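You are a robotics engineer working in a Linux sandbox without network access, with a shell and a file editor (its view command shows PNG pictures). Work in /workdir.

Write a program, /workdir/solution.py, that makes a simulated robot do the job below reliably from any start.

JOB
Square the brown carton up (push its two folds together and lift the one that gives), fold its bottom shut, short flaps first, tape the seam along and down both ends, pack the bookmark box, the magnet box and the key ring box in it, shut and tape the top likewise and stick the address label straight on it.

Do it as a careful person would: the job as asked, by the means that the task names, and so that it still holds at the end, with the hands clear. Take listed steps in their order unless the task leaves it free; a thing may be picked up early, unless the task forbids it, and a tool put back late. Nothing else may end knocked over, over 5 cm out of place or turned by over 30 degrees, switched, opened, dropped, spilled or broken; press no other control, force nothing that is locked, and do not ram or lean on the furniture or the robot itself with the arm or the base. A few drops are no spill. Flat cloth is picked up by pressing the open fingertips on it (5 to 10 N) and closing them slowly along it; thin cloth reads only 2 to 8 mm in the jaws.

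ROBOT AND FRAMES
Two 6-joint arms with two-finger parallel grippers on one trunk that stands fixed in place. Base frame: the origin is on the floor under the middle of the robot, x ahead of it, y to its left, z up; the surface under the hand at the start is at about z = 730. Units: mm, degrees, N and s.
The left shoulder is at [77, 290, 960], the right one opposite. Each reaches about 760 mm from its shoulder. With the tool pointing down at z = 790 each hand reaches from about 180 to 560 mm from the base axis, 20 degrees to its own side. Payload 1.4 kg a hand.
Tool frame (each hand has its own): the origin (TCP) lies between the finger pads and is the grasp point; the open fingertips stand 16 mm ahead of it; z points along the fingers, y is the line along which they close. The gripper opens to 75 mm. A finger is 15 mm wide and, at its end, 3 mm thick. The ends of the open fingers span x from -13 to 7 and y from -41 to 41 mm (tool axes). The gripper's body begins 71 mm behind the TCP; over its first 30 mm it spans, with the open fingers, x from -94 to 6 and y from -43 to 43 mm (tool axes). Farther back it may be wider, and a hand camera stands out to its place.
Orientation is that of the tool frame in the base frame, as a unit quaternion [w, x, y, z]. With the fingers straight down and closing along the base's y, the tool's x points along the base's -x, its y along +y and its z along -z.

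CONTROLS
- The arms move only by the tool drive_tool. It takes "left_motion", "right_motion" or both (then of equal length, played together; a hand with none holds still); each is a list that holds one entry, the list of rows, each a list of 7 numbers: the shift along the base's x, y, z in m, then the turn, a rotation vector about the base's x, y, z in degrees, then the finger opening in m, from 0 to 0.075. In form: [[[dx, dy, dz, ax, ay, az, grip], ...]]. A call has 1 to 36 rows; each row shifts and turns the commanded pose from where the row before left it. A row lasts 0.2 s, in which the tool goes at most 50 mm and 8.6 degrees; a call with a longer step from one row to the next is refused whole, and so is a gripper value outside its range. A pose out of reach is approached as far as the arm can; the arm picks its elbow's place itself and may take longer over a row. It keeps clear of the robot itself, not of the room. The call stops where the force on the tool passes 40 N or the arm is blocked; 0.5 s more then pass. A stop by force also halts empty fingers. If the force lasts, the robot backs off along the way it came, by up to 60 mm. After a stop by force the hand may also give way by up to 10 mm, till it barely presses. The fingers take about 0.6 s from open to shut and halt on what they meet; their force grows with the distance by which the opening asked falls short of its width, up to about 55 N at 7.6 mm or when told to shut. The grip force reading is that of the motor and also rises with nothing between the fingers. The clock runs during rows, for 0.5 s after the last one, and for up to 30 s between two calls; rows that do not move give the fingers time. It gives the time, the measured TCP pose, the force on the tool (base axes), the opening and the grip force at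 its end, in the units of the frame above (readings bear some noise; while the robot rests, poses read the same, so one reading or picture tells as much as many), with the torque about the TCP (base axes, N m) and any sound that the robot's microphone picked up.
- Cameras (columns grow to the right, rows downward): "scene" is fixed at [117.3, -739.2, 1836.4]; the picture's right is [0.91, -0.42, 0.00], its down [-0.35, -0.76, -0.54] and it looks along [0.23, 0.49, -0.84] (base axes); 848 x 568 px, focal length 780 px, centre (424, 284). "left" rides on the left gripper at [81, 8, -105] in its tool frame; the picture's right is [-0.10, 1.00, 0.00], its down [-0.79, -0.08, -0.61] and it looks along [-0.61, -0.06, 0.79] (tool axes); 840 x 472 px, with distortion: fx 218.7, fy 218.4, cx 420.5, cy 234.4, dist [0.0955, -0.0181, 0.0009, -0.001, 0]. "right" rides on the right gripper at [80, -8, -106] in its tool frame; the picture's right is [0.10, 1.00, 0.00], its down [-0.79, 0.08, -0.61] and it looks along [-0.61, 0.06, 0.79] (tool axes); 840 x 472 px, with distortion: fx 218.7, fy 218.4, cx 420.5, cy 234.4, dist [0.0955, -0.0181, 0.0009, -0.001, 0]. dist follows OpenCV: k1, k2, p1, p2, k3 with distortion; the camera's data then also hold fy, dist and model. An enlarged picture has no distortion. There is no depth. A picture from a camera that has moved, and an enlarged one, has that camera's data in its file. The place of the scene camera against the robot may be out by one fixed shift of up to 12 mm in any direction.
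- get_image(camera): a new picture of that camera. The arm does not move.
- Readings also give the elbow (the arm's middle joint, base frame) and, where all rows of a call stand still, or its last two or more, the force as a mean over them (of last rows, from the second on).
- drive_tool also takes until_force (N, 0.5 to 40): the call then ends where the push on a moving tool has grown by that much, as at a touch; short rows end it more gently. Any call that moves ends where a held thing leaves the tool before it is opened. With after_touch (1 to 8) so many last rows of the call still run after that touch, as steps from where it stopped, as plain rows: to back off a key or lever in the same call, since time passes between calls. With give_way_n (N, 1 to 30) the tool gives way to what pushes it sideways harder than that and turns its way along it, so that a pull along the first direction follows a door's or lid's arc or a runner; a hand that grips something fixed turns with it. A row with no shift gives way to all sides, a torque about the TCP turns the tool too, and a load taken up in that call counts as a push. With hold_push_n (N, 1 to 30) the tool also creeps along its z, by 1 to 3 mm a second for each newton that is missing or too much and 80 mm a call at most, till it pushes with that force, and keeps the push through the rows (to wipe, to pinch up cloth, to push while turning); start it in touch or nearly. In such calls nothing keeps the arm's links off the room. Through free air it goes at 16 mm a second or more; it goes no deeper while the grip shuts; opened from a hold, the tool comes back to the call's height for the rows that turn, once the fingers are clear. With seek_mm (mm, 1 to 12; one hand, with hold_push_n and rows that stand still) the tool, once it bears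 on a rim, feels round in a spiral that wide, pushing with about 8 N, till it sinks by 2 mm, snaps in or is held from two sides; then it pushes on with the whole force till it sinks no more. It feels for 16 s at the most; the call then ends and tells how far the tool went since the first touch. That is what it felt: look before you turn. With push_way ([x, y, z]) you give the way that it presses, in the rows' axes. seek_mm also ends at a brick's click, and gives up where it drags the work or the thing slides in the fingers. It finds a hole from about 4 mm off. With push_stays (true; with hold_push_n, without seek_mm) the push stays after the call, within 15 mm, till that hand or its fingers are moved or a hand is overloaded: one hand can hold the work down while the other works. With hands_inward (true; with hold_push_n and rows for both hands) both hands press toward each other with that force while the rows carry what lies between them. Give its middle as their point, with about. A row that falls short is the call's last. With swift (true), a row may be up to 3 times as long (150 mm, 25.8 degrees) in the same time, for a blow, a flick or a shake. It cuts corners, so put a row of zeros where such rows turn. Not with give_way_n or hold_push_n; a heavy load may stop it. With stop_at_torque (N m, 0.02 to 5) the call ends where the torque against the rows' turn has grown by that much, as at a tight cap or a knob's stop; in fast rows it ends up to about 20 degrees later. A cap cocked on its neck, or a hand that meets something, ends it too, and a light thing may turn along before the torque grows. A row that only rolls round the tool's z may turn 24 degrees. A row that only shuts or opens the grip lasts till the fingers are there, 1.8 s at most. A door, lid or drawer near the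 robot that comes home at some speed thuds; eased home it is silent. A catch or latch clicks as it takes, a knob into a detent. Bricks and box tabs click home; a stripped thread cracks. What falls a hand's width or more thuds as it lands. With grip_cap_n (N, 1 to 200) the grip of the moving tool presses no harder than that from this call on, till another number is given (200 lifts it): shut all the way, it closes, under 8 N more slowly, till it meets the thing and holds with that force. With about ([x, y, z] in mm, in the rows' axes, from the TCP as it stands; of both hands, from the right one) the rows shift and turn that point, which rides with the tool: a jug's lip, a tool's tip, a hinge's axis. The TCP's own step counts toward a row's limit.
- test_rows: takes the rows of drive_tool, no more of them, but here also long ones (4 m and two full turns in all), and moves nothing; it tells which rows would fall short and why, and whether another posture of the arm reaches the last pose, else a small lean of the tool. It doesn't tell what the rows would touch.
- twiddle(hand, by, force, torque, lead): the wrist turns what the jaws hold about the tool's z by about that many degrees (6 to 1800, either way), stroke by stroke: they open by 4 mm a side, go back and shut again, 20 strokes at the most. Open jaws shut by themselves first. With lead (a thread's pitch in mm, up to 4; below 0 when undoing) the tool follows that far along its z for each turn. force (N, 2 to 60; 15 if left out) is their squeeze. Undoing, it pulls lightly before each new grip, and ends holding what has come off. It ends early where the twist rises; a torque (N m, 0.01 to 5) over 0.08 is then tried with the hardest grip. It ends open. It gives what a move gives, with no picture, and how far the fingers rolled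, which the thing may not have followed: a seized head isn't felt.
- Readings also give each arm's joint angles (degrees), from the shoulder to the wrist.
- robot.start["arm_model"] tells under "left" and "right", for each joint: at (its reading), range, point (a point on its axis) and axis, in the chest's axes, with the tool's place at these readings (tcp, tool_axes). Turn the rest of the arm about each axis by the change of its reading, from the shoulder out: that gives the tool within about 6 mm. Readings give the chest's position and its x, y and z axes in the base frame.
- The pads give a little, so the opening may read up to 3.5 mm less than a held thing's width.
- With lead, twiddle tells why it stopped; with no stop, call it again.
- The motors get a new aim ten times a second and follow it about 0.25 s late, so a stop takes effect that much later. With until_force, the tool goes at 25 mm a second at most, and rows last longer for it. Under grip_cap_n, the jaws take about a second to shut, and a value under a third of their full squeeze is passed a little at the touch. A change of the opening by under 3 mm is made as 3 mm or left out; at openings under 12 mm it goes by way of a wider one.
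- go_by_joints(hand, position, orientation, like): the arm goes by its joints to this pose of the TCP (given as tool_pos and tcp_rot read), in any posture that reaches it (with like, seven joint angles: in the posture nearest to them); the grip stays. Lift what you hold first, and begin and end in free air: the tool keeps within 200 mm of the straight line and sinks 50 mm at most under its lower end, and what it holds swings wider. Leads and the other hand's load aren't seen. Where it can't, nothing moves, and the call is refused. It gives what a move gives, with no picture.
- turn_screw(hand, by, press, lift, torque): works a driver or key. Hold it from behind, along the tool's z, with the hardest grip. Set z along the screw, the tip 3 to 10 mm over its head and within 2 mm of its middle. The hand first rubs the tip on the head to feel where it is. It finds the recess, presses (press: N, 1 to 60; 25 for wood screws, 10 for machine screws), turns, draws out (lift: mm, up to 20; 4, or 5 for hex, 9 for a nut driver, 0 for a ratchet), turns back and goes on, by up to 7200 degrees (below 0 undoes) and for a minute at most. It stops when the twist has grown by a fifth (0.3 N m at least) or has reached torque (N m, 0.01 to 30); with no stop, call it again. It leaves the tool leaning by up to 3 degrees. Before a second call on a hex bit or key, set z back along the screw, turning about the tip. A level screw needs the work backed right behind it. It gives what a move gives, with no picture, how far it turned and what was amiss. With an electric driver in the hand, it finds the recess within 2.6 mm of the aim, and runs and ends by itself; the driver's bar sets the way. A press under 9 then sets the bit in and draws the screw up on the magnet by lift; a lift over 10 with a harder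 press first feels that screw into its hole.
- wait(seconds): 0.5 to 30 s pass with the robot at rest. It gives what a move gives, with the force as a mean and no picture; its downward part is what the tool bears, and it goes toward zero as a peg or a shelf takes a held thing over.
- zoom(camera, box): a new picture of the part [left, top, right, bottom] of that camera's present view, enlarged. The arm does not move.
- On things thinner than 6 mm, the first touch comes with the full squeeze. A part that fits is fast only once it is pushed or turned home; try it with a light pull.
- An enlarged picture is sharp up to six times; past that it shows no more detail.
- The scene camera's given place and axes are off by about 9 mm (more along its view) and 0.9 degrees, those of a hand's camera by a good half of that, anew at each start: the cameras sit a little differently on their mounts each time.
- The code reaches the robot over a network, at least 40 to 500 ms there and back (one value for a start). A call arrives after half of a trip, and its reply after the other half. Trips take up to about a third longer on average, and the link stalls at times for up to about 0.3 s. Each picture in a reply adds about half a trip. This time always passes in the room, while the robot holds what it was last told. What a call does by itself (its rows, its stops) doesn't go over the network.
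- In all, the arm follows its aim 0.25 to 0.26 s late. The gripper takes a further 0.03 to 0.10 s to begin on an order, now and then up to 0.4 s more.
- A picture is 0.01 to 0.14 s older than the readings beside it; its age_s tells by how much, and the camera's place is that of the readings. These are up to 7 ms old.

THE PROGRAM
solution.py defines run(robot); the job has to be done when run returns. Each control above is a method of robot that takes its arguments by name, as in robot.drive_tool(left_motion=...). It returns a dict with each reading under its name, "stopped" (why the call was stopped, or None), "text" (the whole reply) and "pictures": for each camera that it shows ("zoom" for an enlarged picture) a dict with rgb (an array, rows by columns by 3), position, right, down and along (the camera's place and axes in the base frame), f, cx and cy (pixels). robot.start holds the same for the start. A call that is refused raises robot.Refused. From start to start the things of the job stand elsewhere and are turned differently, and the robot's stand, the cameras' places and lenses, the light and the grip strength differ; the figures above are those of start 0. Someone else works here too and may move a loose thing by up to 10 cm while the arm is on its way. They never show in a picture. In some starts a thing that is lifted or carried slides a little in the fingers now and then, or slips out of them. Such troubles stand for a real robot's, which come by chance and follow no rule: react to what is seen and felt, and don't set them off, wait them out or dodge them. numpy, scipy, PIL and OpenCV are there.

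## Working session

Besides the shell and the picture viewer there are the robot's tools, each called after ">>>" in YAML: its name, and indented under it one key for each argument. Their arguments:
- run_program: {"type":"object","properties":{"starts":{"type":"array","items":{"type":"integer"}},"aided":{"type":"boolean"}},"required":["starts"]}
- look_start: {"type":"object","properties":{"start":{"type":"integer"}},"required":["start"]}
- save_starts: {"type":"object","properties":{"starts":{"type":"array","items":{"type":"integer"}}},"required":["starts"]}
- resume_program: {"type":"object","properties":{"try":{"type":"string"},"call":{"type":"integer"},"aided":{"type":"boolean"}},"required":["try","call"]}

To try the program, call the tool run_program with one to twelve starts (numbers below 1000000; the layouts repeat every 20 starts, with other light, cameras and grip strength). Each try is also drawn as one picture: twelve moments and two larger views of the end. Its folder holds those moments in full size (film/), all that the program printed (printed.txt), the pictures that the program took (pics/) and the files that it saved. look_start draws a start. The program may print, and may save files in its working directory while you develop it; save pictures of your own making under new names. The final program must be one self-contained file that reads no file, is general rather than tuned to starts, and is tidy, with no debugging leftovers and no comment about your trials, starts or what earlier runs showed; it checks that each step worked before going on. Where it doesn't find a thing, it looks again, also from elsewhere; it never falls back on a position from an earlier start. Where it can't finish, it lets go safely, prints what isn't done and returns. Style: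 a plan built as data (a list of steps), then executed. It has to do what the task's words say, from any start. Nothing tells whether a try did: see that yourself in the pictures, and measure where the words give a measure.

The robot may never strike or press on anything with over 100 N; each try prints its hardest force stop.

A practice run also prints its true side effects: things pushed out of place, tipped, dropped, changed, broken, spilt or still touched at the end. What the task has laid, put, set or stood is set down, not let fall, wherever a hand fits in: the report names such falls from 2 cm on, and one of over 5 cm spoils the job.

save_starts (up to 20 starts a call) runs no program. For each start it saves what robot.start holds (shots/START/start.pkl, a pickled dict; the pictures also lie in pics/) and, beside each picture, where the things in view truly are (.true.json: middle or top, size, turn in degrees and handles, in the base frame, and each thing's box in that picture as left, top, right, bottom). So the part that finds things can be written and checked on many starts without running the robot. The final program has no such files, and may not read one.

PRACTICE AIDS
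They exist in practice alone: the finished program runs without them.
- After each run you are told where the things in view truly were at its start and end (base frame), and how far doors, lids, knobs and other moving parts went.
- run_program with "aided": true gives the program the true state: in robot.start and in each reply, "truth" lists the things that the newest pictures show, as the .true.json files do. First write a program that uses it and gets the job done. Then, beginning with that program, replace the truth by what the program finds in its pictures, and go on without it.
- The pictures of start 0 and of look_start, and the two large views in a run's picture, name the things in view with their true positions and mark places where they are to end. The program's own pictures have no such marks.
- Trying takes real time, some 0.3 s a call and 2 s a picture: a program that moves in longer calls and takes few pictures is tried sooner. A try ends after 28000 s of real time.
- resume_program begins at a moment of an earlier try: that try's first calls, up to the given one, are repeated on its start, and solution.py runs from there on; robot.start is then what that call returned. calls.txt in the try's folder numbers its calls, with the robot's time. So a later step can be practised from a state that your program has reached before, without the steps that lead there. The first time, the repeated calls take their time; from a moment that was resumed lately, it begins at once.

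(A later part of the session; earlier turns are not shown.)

```bash
cd /workdir; grep -n "class View" -A42 fin/c_sight.py; grep -n "^def locate" -A32 fin/*.py; grep -n "class Label" -A32 fin/d_things.py; cat runs/125_start625/pics/945_right.json; ls runs/125_start625 runs/125_start625/film; ls -t dev | head -30
```

```text
16:class View:
17-    """A hand camera's picture, with the arms as they stood."""
18-
19-    def __init__(self, rig, hand):
20-        picture = rig.robot.get_image(camera=hand)["pictures"][hand]
21-        self.hand, self.rgb = hand, picture["rgb"]
22-        self.focal, self.middle = vec(picture["f"], picture["fy"]), vec(picture["cx"], picture["cy"])
23-        self.distortion = vec(*picture["dist"])
24-        self.stance = {h: (rig[h].loaded_joints(), rig[h].gap()) for h in HANDS}
25-        self.place(rig)
26-
27-    def place(self, rig):
28-        """Works out where the camera was, and how far each of its rays gets before it meets an arm."""
29-        self.centre, self.rotation = rig[self.hand].model.camera(self.stance[self.hand][0])
30-        bulk = np.vstack([balls(h, rig[h].model.links(q + rig[h].model.error(q)), gap) for h, (q, gap) in self.stance.items()])
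31-        local, radius = (bulk[:, :3] - self.centre) @ self.rotation, bulk[:, 3]
32-        distance = np.linalg.norm(local, axis=1)
33-        keep = (distance > 2.6 * radius) & (distance > 60)
34-        local, radius, distance = local[keep], radius[keep] + 4, distance[keep]
35-        height, width = self.rgb.shape[:2]
36-        grid = np.stack(np.meshgrid(np.arange(2, width, 4), np.arange(2, height, 4)), -1)
37-        hit = self.rays(grid).astype("f4") @ unit(local).T.astype("f4") > np.sqrt(1 - (radius / distance) ** 2)
38-        order = np.argsort(distance)
39-        self.free_range = np.where(hit.any(-1), distance[order][hit[..., order].argmax(-1)], np.inf)
40-
41-    def colours(self):
42-        """Logarithms of brightness, of red over green and of green over blue."""
43-        red, green, blue = cv2.split(np.log(self.rgb.astype("f4") + 8))
44-        return cv2.merge([cv2.GaussianBlur(layer, (0, 0), blur)
45-                          for layer, blur in (((red + green + blue) / 3, 0.9), (red - green, 1.4), (green - blue, 1.4))])
46-
47-    @cached_property
48-    def slopes(self):
49-        layers = self.colours() * np.float32((1, 2.5, 1.5))
50-        return [cv2.Sobel(layers, -1, *order, scale=SLOPE_SCALE / 8).astype("i2") for order in ((1, 0), (0, 1))]
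51-
52-    @cached_property
53-    def edge_maps(self):
54-        """At half size, for each of eight directions: how much of an edge lies near each pixel."""
55-        spread = cv2.getStructuringElement(cv2.MORPH_ELLIPSE, (7, 7))
56-        slopes = [slope.astype("f4") for slope in self.slopes]
57-        maps = (cv2.dilate(edge_strength(*slopes, *cos_sin(22.5 * k)), spread) for k in range(8))
58-        return np.array([cv2.GaussianBlur(image, (0, 0), 2)[::2, ::2].astype("f2") for image in maps])
fin/e_find.py:123:def locate(thing, views, others, spans, free=()):
fin/e_find.py-124-    """The best fit of a thing within the spans; the values named in free are only refined."""
fin/e_find.py-125-    names = list(dict.fromkeys([*spans, *free]))
fin/e_find.py-126-    fits = [refine(rough, views, others, names) for rough in rough_fits(thing, views, others, spans)]
fin/e_find.py-127-    return max(fits, key=worth)
fin/e_find.py-128-
fin/e_find.py-129-
fin/e_find.py-130-def colours_from_above(views, sheet):
fin/e_find.py-131-    """Each view's colours on a level sheet, and where it looks down on that steeply enough."""
fin/e_find.py-132-    points = sheet_points(sheet)
fin/e_find.py-133-    for view in views:
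fin/e_find.py-134-        colours, valid = view.sample(view.colours(), points)
fin/e_find.py-135-        valid &= unit(view.centre - points)[..., 2] > 0.5
fin/e_find.py-136-        valid &= ~hidden(view.centre, points.reshape(-1, 3), ROBOT_BODY).reshape(valid.shape)
fin/e_find.py-137-        yield view, colours, valid
fin/e_find.py-138-
fin/e_find.py-139-
fin/e_find.py-140-def table_tints(views):
fin/e_find.py-141-    """For each camera: how it renders the colour of the table."""
fin/e_find.py-142-    sheet, tints = from_above(TABLE_Z, 10, 520, 310, 150, -650), {}
fin/e_find.py-143-    for hand in HANDS:
fin/e_find.py-144-        colours = np.vstack([c[valid] for view, c, valid in colours_from_above(views, sheet) if view.hand == hand])
fin/e_find.py-145-        tints[hand] = np.median(colours[colours[:, 0] > np.median(colours[:, 0])], 0)
fin/e_find.py-146-    return tints
fin/e_find.py-147-
fin/e_find.py-148-
fin/e_find.py-149-def coloured(hue):
fin/e_find.py-150-    """A test for one colour, given as its difference from the table's."""
fin/e_find.py-151-    def likeness(colours):
fin/e_find.py-152-        return np.clip(2 - 2.5 * np.linalg.norm(colours[..., 1:] - hue, axis=-1) / norm(hue), 0, 1)
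fin/e_find.py-153-    return likeness
fin/e_find.py-154-
fin/e_find.py-155-
150:class Label(Thing):
151-    def parts(self):
152-        return [block((0, 0, 0), np.eye(3), (*LABEL_HALF, 1))]
153-
154-    def edges(self):
155-        return rectangle(0, 0, *LABEL_HALF, 0)
156-
157-
158-@dataclass(frozen=True)
159-class Feeder(Label):
160-    """The label feeder. Its origin is the middle of the label, which sticks out toward -x."""
161-
162-    def parts(self):
163-        return [spanning((-30, -60, -75), (84, 60, -3)), spanning((-57, -38, -3), (-30, 38, 0))]
164-
165-
166-@dataclass(frozen=True)
167-class Box(Thing):
168-    size: tuple = ()
169-    weight = 0.7
170-
171-    @property
172-    def floor(self):
173-        return self.centre[2] - self.size[2] / 2
174-
175-    def laid(self, table, spot, yaw):
176-        return Box(at_height(spot, table.level(spot) + self.size[2] / 2), rz(yaw), self.size)
177-
178-    def propped(self, table):
179-        return self.floor > table.level(self.centre) + 6 or self.rotation[2, 2] < 0.99
180-
181-    def facing(self, yaw):
182-        """The same box, with that end as its front which points more nearly that way."""
{"position": [450.9, -333.6, 994.7], "right": [-0.9601, -0.1434, -0.24], "down": [-0.2795, 0.5041, 0.8171], "along": [0.0038, 0.8517, -0.5241], "f": 218.7, "cx": 420.5, "cy": 234.4, "fy": 218.4, "dist": [0.0955, -0.0181, 0.0009, -0.001, 0], "model": "radial", "age_s": 0.019}runs/125_start625:
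calls.txt
film
film.png
pics
printed.txt
solution.py

runs/125_start625/film:
00_0s.png
01_39s.png
02_99s.png
03_174s.png
04_272s.png
05_384s.png
06_593s.png
07_817s.png
08_1006s.png
09_1180s.png
10_1456s.png
11_1643s.png
p_gun2.py
p_gun.py
q15.py
vf.py
q14.py
p602.py
q10.py
hook.py
q9.py
q8.py
q13.py
p31.py
q12.py
p30.py
q11.py
p29.py
q7.py
p28.py
q6.py
p27.py
p26.py
q5.py
q4.py
dry5.py
e2.py
x2.py
M5
e1.py
q3.py
q2.py
```

```bash
cd /workdir; sed -n 1,122p fin/e_find.py; cat dev/q15.py | head -40; grep -ln "sight_label\|Label" dev/*.py | xargs ls -t | head
```

```text
# ---------------------------------------------------------------- finding things in views

Fit = namedtuple("Fit", "thing match seen")
Fit.__doc__ = "A fitted thing, the share of its visible edges that the views bear out, and their length (mm)."


def edge_samples(thing, spacing=None):
    """For points along the thing's sharp edges: which edge each lies on, and how far along it."""
    edges = np.array(thing.edges())
    counts = np.maximum(1, np.round(np.linalg.norm(edges[:, 1] - edges[:, 0], axis=1) / (spacing or thing.spacing)))
    counts = counts.astype(int) * thing.sharp()
    return np.repeat(np.arange(len(edges)), counts), np.concatenate([(np.arange(n) + 0.5) / max(n, 1) for n in counts])


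def edge_points(thing, samples):
    edges = np.array(thing.edges())[samples[0]] @ thing.rotation.T + thing.centre
    return edges[:, 0] + (edges[:, 1] - edges[:, 0]) * samples[1][:, None], unit(edges[:, 1] - edges[:, 0])


def hidden(eye, points, blocks):
    """Which points lie behind one of the blocks."""
    if not blocks:
        return np.zeros(len(points), bool)
    solids = stacked(blocks)
    start = (eye - solids.centre)[:, None] @ solids.rotation
    way = unit(points - eye) @ solids.rotation + 1e-9
    half = np.maximum(solids.half - 1.5, 0.1)[:, None]
    a, b = (-half - start) / way, (half - start) / way
    entry, leave = np.minimum(a, b).max(-1), np.maximum(a, b).min(-1)
    return ((entry < leave) & (entry > 0) & (entry < np.linalg.norm(points - eye, axis=1) - 2.5)).any(0)


def in_picture(view, points, tangents):
    """Pixels of edge points, the edges' normals there, and pixels per mm along them."""
    pixels = view.pixels(points)
    along = view.pixels(points + tangents) - pixels + 1e-9
    return pixels, unit(along)[:, ::-1] * (1, -1), np.linalg.norm(along, axis=1)


def rough_fits(thing, views, others, spans, keep=4):
    """Tries all poses and shapes within the spans, coarsely. Gives the best few that differ."""
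    def steps(name, step):
        return step * np.arange(-(spans.get(name, 0) // step), spans.get(name, 0) // step + 1)

    size = np.linalg.norm(np.reshape(thing.edges(), (-1, 3)), axis=1).max()
    shifts = np.array([(x, y, 0) for x in steps("x", 7) for y in steps("y", 7)], "f4")
    names = [name for name in spans if name not in ("x", "y")]
    results = []
    for amounts in itertools.product(*(steps(name, min(6, 600 / size) if name == "yaw" else 6) for name in names)):
        shape = thing
        for name, amount in zip(names, amounts):
            shape = shape.varied(name, amount)
        points, tangents = edge_points(shape, edge_samples(shape, 1.6 * shape.spacing))
        screens, score = shape.screens(), np.zeros(len(shifts))
        for view in views:
            plain = ~hidden(view.centre, points, screens + (others if len(shifts) < 200 else []))
            normals = in_picture(view, points[plain], tangents[plain])[1]
            directions = np.round(np.degrees(np.arctan2(normals[:, 1], normals[:, 0])) / 22.5).astype(int) % 8
            moved = points[plain].astype("f4") + shifts[:, None]
            pixels = view.pixels(moved)
            shown = view.shows(moved, pixels)
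            cell = np.where(shown[..., None], pixels / 2 + 0.5, 0).astype(int)
            score += ((view.edge_maps[directions, cell[..., 1], cell[..., 0]].astype("f4") - 0.4) * shown).sum(1)
        results += [(score[i], replace(shape, centre=shape.centre + shifts[i])) for i in np.argsort(-score)[:12]]
    chosen, samples = [], edge_samples(thing, 4 * thing.spacing)
    for _, shape in sorted(results, key=lambda result: -result[0]):
        points = edge_points(shape, samples)[0]
        if all(np.linalg.norm(points - other, axis=1).max() > 17 for _, other in chosen):
            chosen.append((shape, points))
            if len(chosen) == keep:
                break
    return [shape for shape, _ in chosen]


def edge_offsets(view, pixels, normals, reach):
    """How far along its normal the best edge lies from each pixel, and how strong that is."""
    offsets = np.arange(-reach - 0.5, reach + 0.51, 0.5)
    grid = (pixels[:, None] + offsets[:, None] * normals[:, None]).astype("f4")
    sideways_ = (1.5 * normals[:, None, ::-1] * (1, -1)).astype("f4")
    slopes = (sum(cv2.remap(image, grid + k * sideways_, None, cv2.INTER_LINEAR) / 3 for k in (-1, 0, 1))
              for image in view.slopes)
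    strength = edge_strength(*slopes, normals[:, None, :1], normals[:, None, 1:])
    peaks = (strength[:, 1:-1] >= strength[:, :-2]) & (strength[:, 1:-1] >= strength[:, 2:])
    strength = strength[:, 1:-1] * peaks
    pick = (strength * np.exp(-(offsets[1:-1] / reach) ** 2 / 2)).argmax(1)
    return offsets[1:-1][pick], strength[np.arange(len(pick)), pick]


def refine(thing, views, others, names, reaches=(7, 6, 5, 4, 3, 3, 2.5, 2, 2)):
    """Draws the thing's edges onto those in the views, by varying the named values."""
    match = seen = 0
    for reach in reaches:
        samples = edge_samples(thing)
        points, tangents = edge_points(thing, samples)
        moved = [edge_points(thing.varied(name, 0.1), samples)[0] for name in names]
        screens, rows, found = thing.screens() + others, [], []
        for view in views:
            pixels, normals, scale = in_picture(view, points, tangents)
            use = view.shows(points, pixels) & (scale > 0.15) & ~hidden(view.centre, points, screens)
            if use.any():
                slopes = [((view.pixels(p[use]) - pixels[use]) * normals[use]).sum(1) / 0.1 for p in moved]
                rows.append(np.reshape(slopes, (len(names), use.sum())).T)
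                found.append(edge_offsets(view, pixels[use], normals[use], reach))
        if not rows:
            return Fit(thing, 0, 0)
        rows, (offset, strength) = np.vstack(rows), np.hstack(found)
        change = np.zeros(len(names))
        for _ in range(4):
            weight = strength ** 2 / (1 + ((offset - rows @ change) / (0.4 * reach)) ** 2)
            change = np.linalg.solve(rows.T @ (rows * weight[:, None]) + 0.05 * np.eye(len(names)), rows.T @ (weight * offset))
        for name, amount in zip(names, change):
            thing = thing.varied(name, amount)
        match, seen = float(np.mean(np.minimum(strength / 0.45, 1) ** 2)), len(offset) * thing.spacing
    return Fit(thing, match, seen)


def worth(fit):
    return (fit.match - 0.3) * fit.seen if fit.seen else -math.inf


from dry3 import *
mod._log=open(os.devnull,'w'); mod.print=lambda *a: o.append(a[0][-32:]); mod.TRIES=4
import time
_sd=mod.set_down
def sd(job,hand,t): o.append(f'[{t.centre[0]:.0f},{t.centre[1]:.0f},{t.yaw:.0f},{t.over}]'); _sd(job,hand,t)
mod.set_down=sd
r=sys.argv[1]; rng=np.random.default_rng(int(sys.argv[2])); n=0
while n<int(sys.argv[3]):
    job=upgrade(obj(r,'state19')); m=job.rig.robot=Mock(job)
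    x,y,yaw,over=rng.uniform(350,700),rng.uniform(-680,-380),rng.uniform(-180,180) if n%2 else rng.uniform(0,140),180
    g=resting_gun(vec(x,y,0),yaw,over); job.things[GUN]=g
    if job.space(g,GUN,overhang=40)<-3: continue
    n+=1; t=time.time(); o=[]
    ok=mod._attempt(job,PLAN[2])
    print(round(x),round(y),round(yaw),over,ok,*o,f'{m.calls}c {time.time()-t:.0f}s',flush=True)
dev/pl.py
```

```bash
cd /workdir; cat > /tmp/z.py <<'E'
import cv2,numpy as np,glob,re
I=[]
for run in sorted(glob.glob('/workdir/runs/125_start*')):
    fs=sorted(glob.glob(run+'/pics/*_right.png'),key=lambda f:int(f.split('/')[-1].split('_')[0]))
    ns=[int(f.split('/')[-1].split('_')[0]) for f in fs]
    print(run,[b for a,b in zip(ns,ns[1:]) if b==a+1][-4:],ns[-12:])
E
python3 /tmp/z.py; python3 - <<'E'
import cv2,numpy as np
a=cv2.imread('/workdir/runs/125_start625/pics/945_right.png')[100:360,340:600]; b=cv2.imread('/workdir/runs/125_start625/pics/967_right.png')[60:320,340:600]
cv2.imwrite('/workdir/w/a.png',cv2.resize(np.hstack([a,b]),None,fx=3,fy=3,interpolation=cv2.INTER_CUBIC))
E
```

```text
/workdir/runs/125_start624 [508, 555, 596, 791] [686, 689, 701, 762, 772, 790, 791, 812, 826, 829, 832, 846]
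/workdir/runs/125_start625 [575, 617, 663, 945] [1019, 1021, 1025, 1027, 1031, 1034, 1040, 1042, 1047, 1050, 1054, 1056]
/workdir/runs/125_start626 [551, 595, 643, 864] [757, 760, 774, 836, 845, 863, 864, 884, 899, 902, 905, 919]
/workdir/runs/125_start627 [470, 511, 555, 750] [645, 648, 661, 722, 731, 749, 750, 772, 786, 788, 790, 802]
/workdir/runs/125_start628 [637, 682, 728, 934] [835, 837, 848, 908, 917, 933, 934, 957, 970, 973, 976, 992]
/workdir/runs/125_start629 [513, 556, 598, 793] [692, 701, 765, 775, 792, 793, 811, 825, 828, 830, 832, 845]
```

View /workdir/w/a.png

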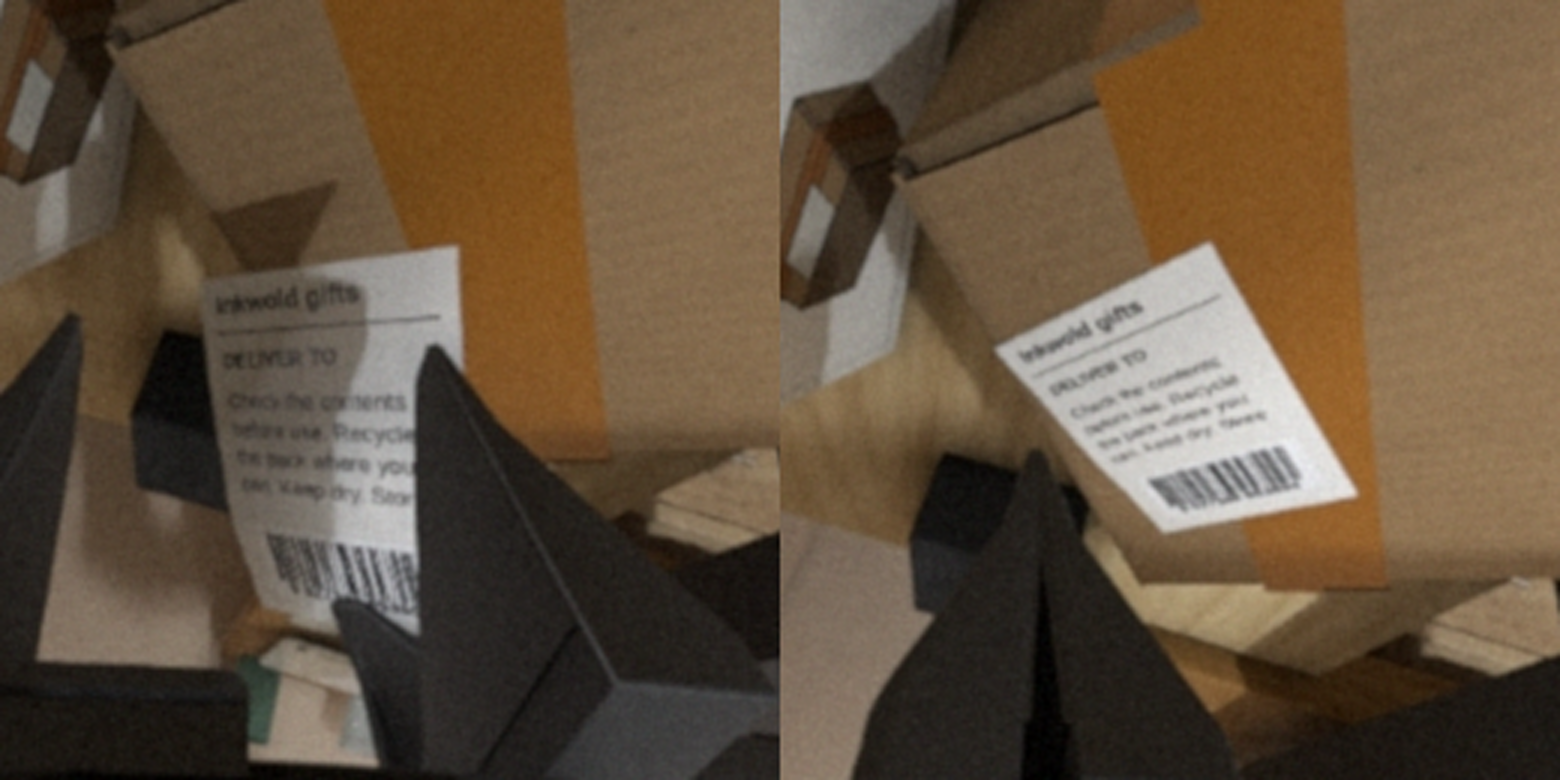

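```bash
cd /workdir; grep -n "^LABEL_HALF\|^GOOD_MATCH" fin/*.py; grep -n "def sideways" -A6 fin/*.py; grep -n "def varied" -A16 fin/d_things.py | head -24; cat > /tmp/z.py <<'E'
import cv2,numpy as np,json
from scipy.optimize import least_squares
from scipy.spatial.transform import Rotation as R
import re
H=eval(re.search(r'^LABEL_HALF = ([^#\n]*)',open('/workdir/solution.py').read(),re.M).group(1).replace('vec',''))
def cam(n):
    j=json.load(open(f'/workdir/runs/125_start625/pics/{n}.json'))
    K=np.array([[j['f'],0,j['cx']],[0,j['fy'],j['cy']],[0,0,1]]); M=np.array([j['right'],j['down'],j['along']]).T
    def ray(p):
        u=cv2.undistortPoints(np.array([[p]],float),K,np.array(j['dist'],float))[0,0]; d=M@[*u,1]; return d/np.linalg.norm(d)
    return np.array(j['position']),ray
c,ray=cam('945_right'); P=lambda x,y:ray((340+x/3-.33,100+y/3-.33))
on=lambda d,z:c+d*(z-c[2])/d[2]
for a,b in (((325,0),(412,250)),((563,0),(607,458))):
    d=on(P(*b),835)-on(P(*a),835); print('tape',np.degrees(np.arctan2(d[1],d[0])),on(P(*b),835))
rs=[P(203,278),P(458,246),P(257,602)]; e=P(463,365)
for sgn in(1,-1):
  for p0 in (-50,-30,-10):
   for r0 in (-20,0,20):
    L=np.array([(-H[0],sgn*H[1],0),(-H[0],-sgn*H[1],0),(H[0],sgn*H[1],0),(H[0],-sgn*H[1],0)])
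    def f(x):
        W=R.from_euler('ZYX',x[3:],degrees=True).apply(L)+x[:3]-c; W/=np.linalg.norm(W,axis=1)[:,None]; n=np.cross(W[1],W[3]); n/=np.linalg.norm(n)
        return np.r_[(W[:3]-rs).ravel(),n@e]*218
    s=least_squares(f,[*(c+rs[0]*200),36,p0,r0]); print(sgn,s.x.round(1),round(s.cost,2))
c,ray=cam('967_right'); P=lambda x,y:ray((340+(x-780)/3-.33,60+y/3-.33))
for a,b in (((1098,105),(1265,588)),((1342,0),(1386,585)),((997,348),(1163,532)),((1213,243),(1357,495))):
    d=on(P(*b),835)-on(P(*a),835); print('after',np.degrees(np.arctan2(d[1],d[0])),on(P(*a),835),on(P(*b),835))
E
python3 /tmp/z.py; cat runs/125_start625/pics/932_left.json
```

```text
fin/d_things.py:252:LABEL_HALF = (57, 38)
fin/f_job.py:8:GOOD_MATCH = 0.62
fin/a_geometry.py:115:def sideways(toward, dip, camera_side):
fin/a_geometry.py-116-    """Fingers along a heading and dipping, one above the other; +1 has the camera on their left."""
fin/a_geometry.py-117-    return leaning(toward, 90 - dip, 90 * camera_side)
fin/a_geometry.py-118-
fin/a_geometry.py-119-
fin/a_geometry.py-120-def at_height(point, z):
fin/a_geometry.py-121-    return vec(point[0], point[1], z)
62:    def varied(self, name, amount):
63-        if name in ("x", "y", "z"):
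64-            return replace(self, centre=self.centre + amount * np.eye(3)["xyz".index(name)])
65-        if name == "yaw":
66-            return replace(self, rotation=rz(amount) @ self.rotation)
67-        return replace(self, rotation=self.rotation @ {"roll": rx, "pitch": ry, "turn": rz}[name](amount))
68-
69-    def parts(self):
70-        return []
71-
72-    def blocks(self):
73-        return [Block(self.at(*part.centre), self.rotation @ part.rotation, part.half) for part in self.parts()]
74-
75-    def screens(self):
76-        """The blocks that hide what lies behind them."""
77-        return self.blocks()
78-
--
299:    def varied(self, name, amount):
300-        if name in SIDES:
301-            fixed = self.taped or (name == "near" and not self.upright)
302-            most = 2 if name not in self.creased else 100 if name in HANDS else 91
303-            return self if fixed else self.folded(**{name: float(np.clip(self.flap(name) + amount, -6, most))})
304-        if name == "shear":
tape 125.74243044424989 [ 414.52991695 -190.03696536  835.        ]
tape 125.04637046491005 [ 304.8405251 -112.8066903  835.       ]
1 [ 416.1 -149.8  883.7  -59.5 -142.7  -18.4] 0.79
1 [ 416.1 -149.8  883.7 -599.5  -37.3  521.6] 0.79
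1 [ 416.1 -149.8  883.7  -59.5 -142.7  -18.4] 0.79
1 [ 416.1 -149.8  883.7  -59.5 -142.7  -18.4] 0.79
1 [ 416.1 -149.8  883.7  -59.5 -142.7  -18.4] 0.79
1 [ 416.1 -149.8  883.7  -59.5 -142.7  -18.4] 0.79
1 [ 419.4 -160.4  895.6 -958.7  -37.6  904. ] 0.12
1 [ 416.1 -149.8  883.7  -59.5 -142.7  -18.4] 0.79
1 [ 416.1 -149.8  883.7 -239.5  -37.3  521.6] 0.79
-1 [ 416.1 -149.8  883.7  120.5  -37.3  -18.4] 0.79
-1 [ 416.1 -149.8  883.7  120.5  -37.3  -18.4] 0.79
-1 [ 419.4 -160.4  895.6  121.3  -37.6    4. ] 0.12
-1 [ 416.1 -149.8  883.7  120.5  -37.3  -18.4] 0.79
-1 [ 416.1 -149.8  883.7  120.5  -37.3  -18.4] 0.79
-1 [ 416.1 -149.8  883.7 -779.5 -142.7  881.6] 0.79
-1 [ 416.1 -149.8  883.7  120.5  -37.3  -18.4] 0.79
-1 [ 419.4 -160.4  895.6  121.3  -37.6    4. ] 0.12
-1 [ 419.4 -160.4  895.6  121.3  -37.6    4. ] 0.12
after 125.4284563494886 [ 463.82853595 -256.72175276  835.        ] [341.42632022 -84.66613863 835.        ]
after 125.01351400112544 [ 425.12599782 -283.94859605  835.        ] [ 305.14768508 -112.68779533  835.        ]
after 137.75725477998475 [ 477.62796529 -179.467891    835.        ] [ 395.23718678 -104.64841453  835.        ]
after 137.97194195692495 [ 427.70354751 -234.08710301  835.        ] [ 345.05773851 -159.59916609  835.        ]
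{"position": [217.6, 122.9, 904.7], "right": [0.5344, -0.0345, 0.8445], "down": [-0.36, -0.9133, 0.1904], "along": [0.7648, -0.4058, -0.5004], "f": 218.7, "cx": 420.5, "cy": 234.4, "fy": 218.4, "dist": [0.0955, -0.0181, 0.0009, -0.001, 0], "model": "radial", "age_s": 0.035}
```

```bash
cd /workdir/dev; cat > q16.py <<'E'
from dry3 import *
import json,cv2
job=upgrade(obj(sys.argv[1],'state19')); rig=job.rig; rig.robot=Mock(job)
def view(n):
    j=json.load(open(n+'.json')); v=mod.View.__new__(mod.View); v.hand=RIGHT; v.rgb=cv2.imread(n+'.png')[...,::-1].copy()
    v.focal,v.middle,v.distortion=vec(j['f'],j['fy']),vec(j['cx'],j['cy']),vec(*j['dist'])
    v.stance={h:(rig[h].loaded_joints(),75.) for h in HANDS}; v.place(rig); v.free_range[v.free_range>175]=np.inf
    v.centre,v.rotation=np.array(j['position']),np.array([j['right'],j['down'],j['along']]).T
    return v
v=view('/workdir/runs/125_start625/pics/945_right'); rng=np.random.default_rng(0)
v.free_range[290//4:,430//4:500//4]=150
spans={"x":14,"y":14,"yaw":24,"pitch":12}
for off in (4,4,4,4,4,4,4,4,4,4,4,4,4,4,4,4,18,18,18,18,-14,-14,-14,-14):
    pinch=vec(419.4,-160.4,895.6)+rz(121.3)@ry(-37.6)@vec(45,0,0)+rng.normal(0,5,3)
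    R=rz(121.3+off)@ry(-32)@rx(rng.normal(0,6)); lab=mod.Label(pinch-R@vec(45,0,0),R@rz(180))
    a=mod.locate(lab,[v],[],spans,["z","roll"]); b=mod.locate(lab,[v],[],{"x":14,"y":14,"pitch":12},["z","yaw","roll"])
    print(off,*[f'| {wrap(f.thing.yaw-180-121.3):6.1f} m{f.match:.2f} s{f.seen:.0f} w{mod.worth(f):.0f}' for f in (a,b)])
E
grep -n "def obj" -A4 *.py | head; ls ../runs/*/state19* | tail -2; r=$(ls ../runs/*/state19* | tail -1 | cut -d/ -f3); timeout 100 python3 q16.py $r
```

```text
off.py:9:def obj(r,name): return undump(open(glob.glob(f'{rundir(r)}/{name}*')[0],'rb').read())
off.py-10-def metas(r):
off.py-11-    f=open(rundir(r)+'/views.pkl','rb'); o=[]
off.py-12-    while True:
off.py-13-        try: o.append(pickle.load(f))
../runs/115_start559/state19_628.pkl
../runs/119_start602/state19_735.pkl
Traceback (most recent call last):
  File "/workdir/dev/q16.py", line 10, in <module>
    v=view('/workdir/runs/125_start625/pics/945_right'); rng=np.random.default_rng(0)
  File "/workdir/dev/q16.py", line 7, in view
    v.stance={h:(rig[h].loaded_joints(),75.) for h in HANDS}; v.place(rig); v.free_range[v.free_range>175]=np.inf
                                                              ^^^^^^^
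AttributeError: 'NoView' object has no attribute 'place'
```

```bash
cd /workdir/dev; grep -n "NoView\|mod\.[a-z_]* *=" dry3.py dry*.py | cut -c1-160 | head -20; sed -i 's/^from dry3 import \*/from off import *\nRV,RL=mod.View,mod.locate\nfrom dry3 import *\nmod.View,mod.locate=RV,RL/' q16.py; timeout 100 python3 q16.py 119_start602
```

```text
dry3.py:5:mod.DRY=True; mod.print=print=builtins.print
dry3.py:47:mod.lacks_colour=lambda *a: False
dry3.py:48:class NoView:
dry3.py:50:mod.View=NoView; mod.locate=lambda t,*a,**k: Fit(t,1,1000); mod.refine=mod.locate; Job.accept=mod._accept; Job.sight_load=mod._sight; Rig.settle=lamb
dry3.py:54:mod.bare=lambda *a:0; mod.roll=_roll; mod.climb=lambda job:_roll(job,[Stop(-125,15,2,RIGHT_END,3.5)])
dry3.py:64:mod.catch_folds=lambda job,stop,fold: vec(0,0,0)
dry3.py:71:mod.choose=choose
dry3.py:5:mod.DRY=True; mod.print=print=builtins.print
dry3.py:47:mod.lacks_colour=lambda *a: False
dry3.py:48:class NoView:
dry3.py:50:mod.View=NoView; mod.locate=lambda t,*a,**k: Fit(t,1,1000); mod.refine=mod.locate; Job.accept=mod._accept; Job.sight_load=mod._sight; Rig.settle=lamb
dry3.py:54:mod.bare=lambda *a:0; mod.roll=_roll; mod.climb=lambda job:_roll(job,[Stop(-125,15,2,RIGHT_END,3.5)])
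dry3.py:64:mod.catch_folds=lambda job,stop,fold: vec(0,0,0)
dry3.py:71:mod.choose=choose
dry4.py:4:mod._log=open(os.devnull,'w'); OUT=[]; mod.print=lambda *a: OUT.append(f'{M.step}:'+a[0].split(': ',1)[-1][:70])
dry5.py:21:mod.choose=ch
4 |   16.3 m1.00 s1000 w700 |    4.3 m1.00 s1000 w700
4 |    7.0 m1.00 s1000 w700 |    7.0 m1.00 s1000 w700
4 |   -1.9 m1.00 s1000 w700 |    4.1 m1.00 s1000 w700
4 |   -4.3 m1.00 s1000 w700 |    1.7 m1.00 s1000 w700
4 |    1.3 m1.00 s1000 w700 |    7.3 m1.00 s1000 w700
4 |   -0.9 m1.00 s1000 w700 |    5.1 m1.00 s1000 w700
4 |   19.1 m1.00 s1000 w700 |    1.1 m1.00 s1000 w700
4 |   21.3 m1.00 s1000 w700 |    3.3 m1.00 s1000 w700
4 |    5.1 m1.00 s1000 w700 |    5.1 m1.00 s1000 w700
4 |   32.8 m1.00 s1000 w700 |    8.8 m1.00 s1000 w700
4 |    6.5 m1.00 s1000 w700 |    6.5 m1.00 s1000 w700
4 |   10.3 m1.00 s1000 w700 |   10.3 m1.00 s1000 w700
4 |    0.1 m1.00 s1000 w700 |    0.1 m1.00 s1000 w700
4 |   -0.7 m1.00 s1000 w700 |    5.3 m1.00 s1000 w700
4 |   -4.1 m1.00 s1000 w700 |    1.9 m1.00 s1000 w700
4 |    2.4 m1.00 s1000 w700 |    2.4 m1.00 s1000 w700
18 |   10.2 m1.00 s1000 w700 |   22.2 m1.00 s1000 w700
18 |    2.2 m1.00 s1000 w700 |   20.2 m1.00 s1000 w700
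18 |   -4.2 m1.00 s1000 w700 |   13.8 m1.00 s1000 w700
18 |   30.4 m1.00 s1000 w700 |   24.4 m1.00 s1000 w700
-14 |    0.5 m1.00 s1000 w700 |  -17.5 m1.00 s1000 w700
-14 |    2.1 m1.00 s1000 w700 |   -9.9 m1.00 s1000 w700
-14 |    9.0 m1.00 s1000 w700 |   -9.0 m1.00 s1000 w700
-14 |    7.3 m1.00 s1000 w700 |  -10.7 m1.00 s1000 w700
```

```bash
cd /workdir/dev; sed -i 's/^RV,RL=mod.View,mod.locate/RV,RL,RR=mod.View,mod.locate,mod.refine/; s/^mod.View,mod.locate=RV,RL/mod.View,mod.locate,mod.refine=RV,RL,RR/' q16.py; timeout 100 python3 q16.py 119_start602
```

```text
4 |    1.5 m0.88 s192 w110 |    1.7 m0.88 s192 w110
4 |    4.8 m0.93 s180 w114 |    4.8 m0.93 s180 w114
4 |   -1.8 m0.88 s192 w110 |    3.0 m0.71 s288 w118
4 |   -4.7 m0.88 s192 w110 |   -6.2 m0.88 s192 w110
4 |    2.5 m0.93 s180 w114 |    3.0 m0.93 s180 w114
4 |    2.7 m0.89 s192 w113 |   -1.4 m0.88 s192 w110
4 |   -5.7 m0.88 s192 w110 |   -4.1 m0.88 s192 w110
4 |    1.0 m0.89 s192 w113 |   -3.2 m0.88 s192 w110
4 |   -8.7 m0.91 s180 w110 |    0.6 m0.88 s192 w110
4 |    3.3 m0.93 s180 w114 |    8.0 m0.89 s192 w113
4 |    3.4 m0.93 s180 w114 |    3.4 m0.93 s180 w114
4 |    5.4 m0.93 s180 w114 |    5.4 m0.93 s180 w114
4 |  -11.8 m0.92 s180 w111 |   -1.5 m0.88 s192 w110
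4 |    2.8 m0.89 s192 w113 |    3.0 m0.89 s192 w113
4 |   -5.8 m0.88 s192 w110 |   -5.1 m0.88 s192 w110
4 |    2.4 m0.93 s180 w114 |    2.4 m0.93 s180 w114
18 |    5.0 m0.93 s180 w114 |   27.9 m0.70 s228 w92
18 |    0.9 m0.88 s192 w110 |    5.5 m0.87 s180 w102
18 |   -0.8 m0.88 s192 w110 |   24.3 m0.71 s204 w83
18 |   48.8 m0.67 s264 w98 |   26.4 m0.73 s252 w109
-14 |   -3.7 m0.88 s192 w110 |   -4.9 m0.88 s192 w110
-14 |    3.4 m0.93 s180 w114 |    4.9 m0.93 s180 w114
-14 |    6.5 m0.89 s192 w113 |   -0.7 m0.88 s192 w110
-14 |    2.4 m0.93 s180 w114 |   -9.2 m0.84 s192 w103
```

```bash
cd /workdir/dev; python3 - <<'E'
s=open('q16.py').read()
s=s.replace("def view(n):","def view(n,gap=75.):").replace("loaded_joints(),75.)","loaded_joints(),gap)")
s=s[:s.index('for off in')]+'''
w=view('/workdir/runs/125_start625/pics/945_right',0.); w.free_range[290//4:,430//4:500//4]=150
T=mod.Label(vec(419.4,-160.4,895.6),rz(121.3)@ry(-37.6)@rx(4))
w.rgb[205:340,476:600]=(128,75,20)
cv2.fillPoly(w.rgb,[(16*w.pixels(np.array([T.at(x,-38,0) for x in np.linspace(-45,57,8)]+[T.at(x,-15,0) for x in np.linspace(57,-45,8)]))).astype('i4')],(175,175,178),cv2.LINE_AA,4)
cv2.fillPoly(w.rgb,[np.array([(425,210),(360,340),(490,340)])],(35,30,28))
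for V in ([v],[v,w]):
  print(len(V))
  for off in (4,)*10+(0,0,11,11,11,-11,-11,-11,18,18,18,-18,-18,-18):
    pinch=vec(419.4,-160.4,895.6)+rz(121.3)@ry(-37.6)@vec(45,0,0)+rng.normal(0,5,3)
    R=rz(121.3+off)@ry(-32)@rx(rng.normal(0,6)); lab=mod.Label(pinch-R@vec(45,0,0),R@rz(180))
    a=mod.locate(lab,V,[],spans,["z","roll"]); b=mod.locate(lab,V,[],{"x":14,"y":14,"pitch":12},["z","roll"])
    print(off,*[f'| {wrap(f.thing.yaw-180-121.3):6.1f} m{f.match:.2f} s{f.seen:.0f} w{mod.worth(f):.0f} d{norm(f.thing.centre-lab.centre):.0f}' for f in (a,b)],f'{mod.worth(b)/mod.worth(a):.2f}')
'''
open('q17.py','w').write(s)
E
timeout 100 python3 q17.py 119_start602
```

```text
1
4 |    1.5 m0.88 s192 w110 d6 |    1.9 m0.93 s180 w114 d8 1.03
4 |    4.8 m0.93 s180 w114 d12 |    5.4 m1.00 s180 w126 d14 1.11
4 |   -1.8 m0.88 s192 w110 d5 |   -3.2 m0.93 s180 w114 d4 1.03
4 |   -4.7 m0.88 s192 w110 d9 |  -12.0 m0.87 s180 w102 d8 0.92
4 |    2.5 m0.93 s180 w114 d6 |    6.1 m1.00 s180 w126 d14 1.11
4 |    2.7 m0.89 s192 w113 d3 |   -3.2 m0.93 s180 w114 d11 1.01
4 |   -5.7 m0.88 s192 w110 d8 |  -12.6 m0.93 s180 w114 d11 1.03
4 |    1.0 m0.89 s192 w113 d8 |   -7.5 m1.00 s180 w126 d5 1.12
4 |   -8.7 m0.91 s180 w110 d12 |   -0.3 m0.93 s180 w114 d8 1.03
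4 |    3.3 m0.93 s180 w114 d8 |    9.1 m0.82 s192 w101 d6 0.88
0 |    3.8 m0.93 s180 w114 d17 |   -0.6 m0.88 s192 w110 d13 0.97
0 |    5.6 m0.93 s180 w114 d9 |    0.2 m0.94 s192 w122 d6 1.07
11 |   -3.3 m0.88 s192 w110 d19 |    8.4 m0.56 s276 w71 d21 0.64
11 |    2.2 m0.89 s192 w113 d3 |   18.6 m0.69 s264 w102 d22 0.90
11 |  -18.0 m0.77 s264 w123 d12 |   11.5 m0.69 s192 w75 d14 0.61
-11 |    2.0 m0.93 s180 w114 d11 |  -20.3 m0.76 s216 w99 d11 0.87
-11 |    5.8 m0.93 s180 w114 d9 |   -7.9 m0.87 s180 w102 d11 0.89
-11 |    0.5 m0.88 s192 w110 d12 |   -9.7 m0.71 s264 w108 d16 0.98
18 |   -0.8 m0.88 s192 w110 d18 |   13.4 m0.66 s204 w74 d8 0.67
18 |   48.8 m0.67 s264 w98 d9 |   27.2 m0.67 s252 w93 d9 0.95
18 |   -4.7 m0.88 s192 w110 d12 |   13.6 m0.73 s204 w87 d8 0.79
-18 |   -5.1 m0.88 s192 w110 d20 |  -14.3 m0.92 s192 w119 d16 1.07
-18 |    0.0 m0.88 s192 w110 d17 |  -15.2 m0.85 s240 w132 d25 1.20
-18 |    0.8 m0.88 s192 w110 d14 |  -16.9 m0.73 s264 w115 d16 1.04
2
4 |   -8.3 m0.79 s360 w175 d19 |    0.4 m0.65 s468 w162 d25 0.92
4 |  -11.1 m0.82 s312 w161 d15 |  -17.5 m0.69 s348 w136 d12 0.84
4 |   10.6 m0.80 s348 w175 d18 |   -3.1 m0.79 s336 w163 d10 0.93
4 |   -1.1 m0.67 s360 w132 d10 |   -4.5 m0.75 s336 w151 d8 1.15
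4 |   -8.6 m0.64 s324 w109 d16 |  -11.2 m0.76 s348 w160 d8 1.47
4 |    1.3 m0.72 s360 w150 d7 |    2.5 m0.74 s324 w143 d15 0.95
4 |   -4.2 m0.68 s360 w137 d17 |  -20.3 m0.69 s348 w136 d13 0.99
4 |   -5.4 m0.73 s360 w156 d17 |    9.5 m0.79 s336 w164 d23 1.05
4 |    9.6 m0.84 s348 w188 d21 |   -6.1 m0.75 s336 w151 d5 0.81
4 |    8.0 m0.79 s276 w134 d17 |    3.0 m0.65 s384 w135 d17 1.00
0 |    8.8 m0.84 s348 w188 d11 |    5.6 m0.85 s360 w197 d16 1.05
0 |   -4.4 m0.72 s360 w151 d13 |   -3.0 m0.70 s360 w144 d5 0.95
11 |   -8.6 m0.57 s468 w126 d14 |   12.5 m0.46 s528 w87 d17 0.68
11 |   -3.6 m0.66 s372 w135 d12 |   11.9 m0.66 s336 w120 d25 0.89
11 |   -9.1 m0.74 s360 w158 d18 |  -26.4 m0.71 s336 w139 d19 0.88
-11 |  -10.4 m0.63 s456 w151 d24 |  -25.9 m0.71 s336 w139 d6 0.92
-11 |    9.6 m0.80 s348 w176 d23 |    3.9 m0.71 s384 w156 d29 0.89
-11 |   -3.5 m0.70 s360 w144 d6 |  -31.9 m0.73 s312 w134 d7 0.93
18 |   23.7 m0.71 s300 w122 d13 |   24.4 m0.65 s288 w100 d8 0.81
18 |   10.0 m0.78 s300 w145 d9 |   25.2 m0.60 s312 w94 d7 0.65
18 |    6.4 m0.79 s324 w159 d14 |   14.5 m0.70 s348 w138 d9 0.87
-18 |    0.5 m0.69 s348 w136 d14 |  -18.9 m0.62 s408 w130 d10 0.96
-18 |   -0.8 m0.72 s348 w147 d13 |  -13.4 m0.58 s372 w106 d25 0.72
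-18 |  -17.4 m0.65 s444 w157 d23 |  -28.7 m0.55 s408 w100 d13 0.64
```

```bash
cd /workdir/dev; python3 - <<'E'
from ed import sub
sub('m','''    """Makes sure that the label is in the fingers, and gives the hold, amended where it is plainly another than meant."""
''','''    """Makes sure that the label is in the fingers, and gives the hold, amended where it is plainly another than meant.
    Fingers hide much of the label, so its far end, which is seen best, has to bear that out."""
''')
sub('m','''    spans = {"x": 14, "y": 14, "yaw": 24, "pitch": 12}
    fit = locate(arm.cargo.carried(arm.here()), [View(job.rig, RIGHT)], [], spans, ["z", "roll"])
''','''    meant, spans = arm.cargo.carried(arm.here()), {"x": 14, "y": 14, "yaw": 24, "pitch": 12}
    fit = locate(meant, [View(job.rig, RIGHT)], [], spans, ["z", "roll"])
''')
sub('m','''    amiss = fit.match > GOOD_MATCH and (abs(skew - hold.skew) > 7 or abs(aside) > 12)
''','''    astray = abs((fit.thing.at(LABEL_HALF[0], 0, 0) - meant.centre) @ meant.rotation[:, 1])
    amiss = fit.match > GOOD_MATCH and astray > 12 and (abs(skew - hold.skew) > 7 or abs(aside) > 12)
''')
s=open('q16.py').read()
s=s[:s.index('for off in')]+'''
T=mod.Label(vec(419.4,-160.4,895.6),rz(121.3)@ry(-37.6)@rz(180))
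for off in (0,)*10+(12,12,12,-12,-12,-12):
    pinch=T.at(-45,0,0)+rng.normal(0,3,3)
    R=rz(121.3+off)@ry(-32)@rx(rng.normal(0,6)); lab=mod.Label(pinch-R@vec(45,0,0),R@rz(180))
    a=mod.locate(lab,[v],[],spans,["z","roll"])
    print(off,f'{wrap(a.thing.yaw-180-121.3):6.1f}',*[f'{(t.at(57,0,0)-lab.centre)@lab.rotation[:,1]:6.1f}' for t in (a.thing,T)])
'''
open('q17.py','w').write(s)
E
timeout 60 python3 q17.py 119_start602; ./bld final; cd ..; diff solution.py w/solution_125.py; python3 -c "import solution"
```

```text
0   -0.2   -0.9    0.0
0    3.0   -0.8    2.0
0   -0.7    3.1    3.8
0   -3.4    6.1    5.9
0   30.8   33.0    3.1
0   -2.3   -1.9   -1.6
0   -3.2   -3.1   -3.3
0   -2.5    0.8    0.7
0   -0.6   -1.0   -0.1
0    3.2    0.0    3.7
12    2.7  -20.2  -16.2
12    7.9  -14.2  -13.3
12   -2.1  -24.8  -24.8
-12   -0.8   16.4   16.4
-12   -3.1   14.8   14.4
-12    0.5   18.6   18.3
3577,3578c3577
<     """Makes sure that the label is in the fingers, and gives the hold, amended where it is plainly another than meant.
<     Fingers hide much of the label, so its far end, which is seen best, has to bear that out."""
---
>     """Makes sure that the label is in the fingers, and gives the hold, amended where it is plainly another than meant."""
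3580,3581c3579,3580
<     meant, spans = arm.cargo.carried(arm.here()), {"x": 14, "y": 14, "yaw": 24, "pitch": 12}
<     fit = locate(meant, [View(job.rig, RIGHT)], [], spans, ["z", "roll"])
---
>     spans = {"x": 14, "y": 14, "yaw": 24, "pitch": 12}
>     fit = locate(arm.cargo.carried(arm.here()), [View(job.rig, RIGHT)], [], spans, ["z", "roll"])
3587,3588c3586
<     astray = abs((fit.thing.at(LABEL_HALF[0], 0, 0) - meant.centre) @ meant.rotation[:, 1])
<     amiss = fit.match > GOOD_MATCH and astray > 12 and (abs(skew - hold.skew) > 7 or abs(aside) > 12)
---
>     amiss = fit.match > GOOD_MATCH and (abs(skew - hold.skew) > 7 or abs(aside) > 12)
```

```bash
cd /workdir/dev; python3 - <<'E'
from ed import sub
sub('m','amiss = fit.match > GOOD_MATCH and astray','amiss = fit.match > 0.78 and astray')
E
./bld final; cd ..; cp solution.py w/solution_126.py; python3 -c "import solution"; grep -n "def sight_label" -A15 solution.py; grep -n "open(\|pickle\|imwrite\|truth" solution.py | head
```

```text
3576:def sight_label(job):
3577-    """Makes sure that the label is in the fingers, and gives the hold, amended where it is plainly another than meant.
3578-    Fingers hide much of the label, so its far end, which is seen best, has to bear that out."""
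3579-    arm, hold = job.rig[LEFT], job.hold
3580-    meant, spans = arm.cargo.carried(arm.here()), {"x": 14, "y": 14, "yaw": 24, "pitch": 12}
3581-    fit = locate(meant, [View(job.rig, RIGHT)], [], spans, ["z", "roll"])
3582-    if fit.match < 0.45:
3583-        job.leave(LEFT, None)
3584-        raise Trouble("the label is not seen in the fingers")
3585-    label = fit.thing.seen_from(arm.here())
3586-    skew, aside = -hold.side * heading(label.rotation[::-2, 0]), (label.centre - LABEL_PINCH) @ label.rotation[:, 1]
3587-    astray = abs((fit.thing.at(LABEL_HALF[0], 0, 0) - meant.centre) @ meant.rotation[:, 1])
3588-    amiss = fit.match > 0.78 and astray > 12 and (abs(skew - hold.skew) > 7 or abs(aside) > 12)
3589-    return hold._replace(skew=skew, aside=aside) if amiss else hold
3590-
3591-
```

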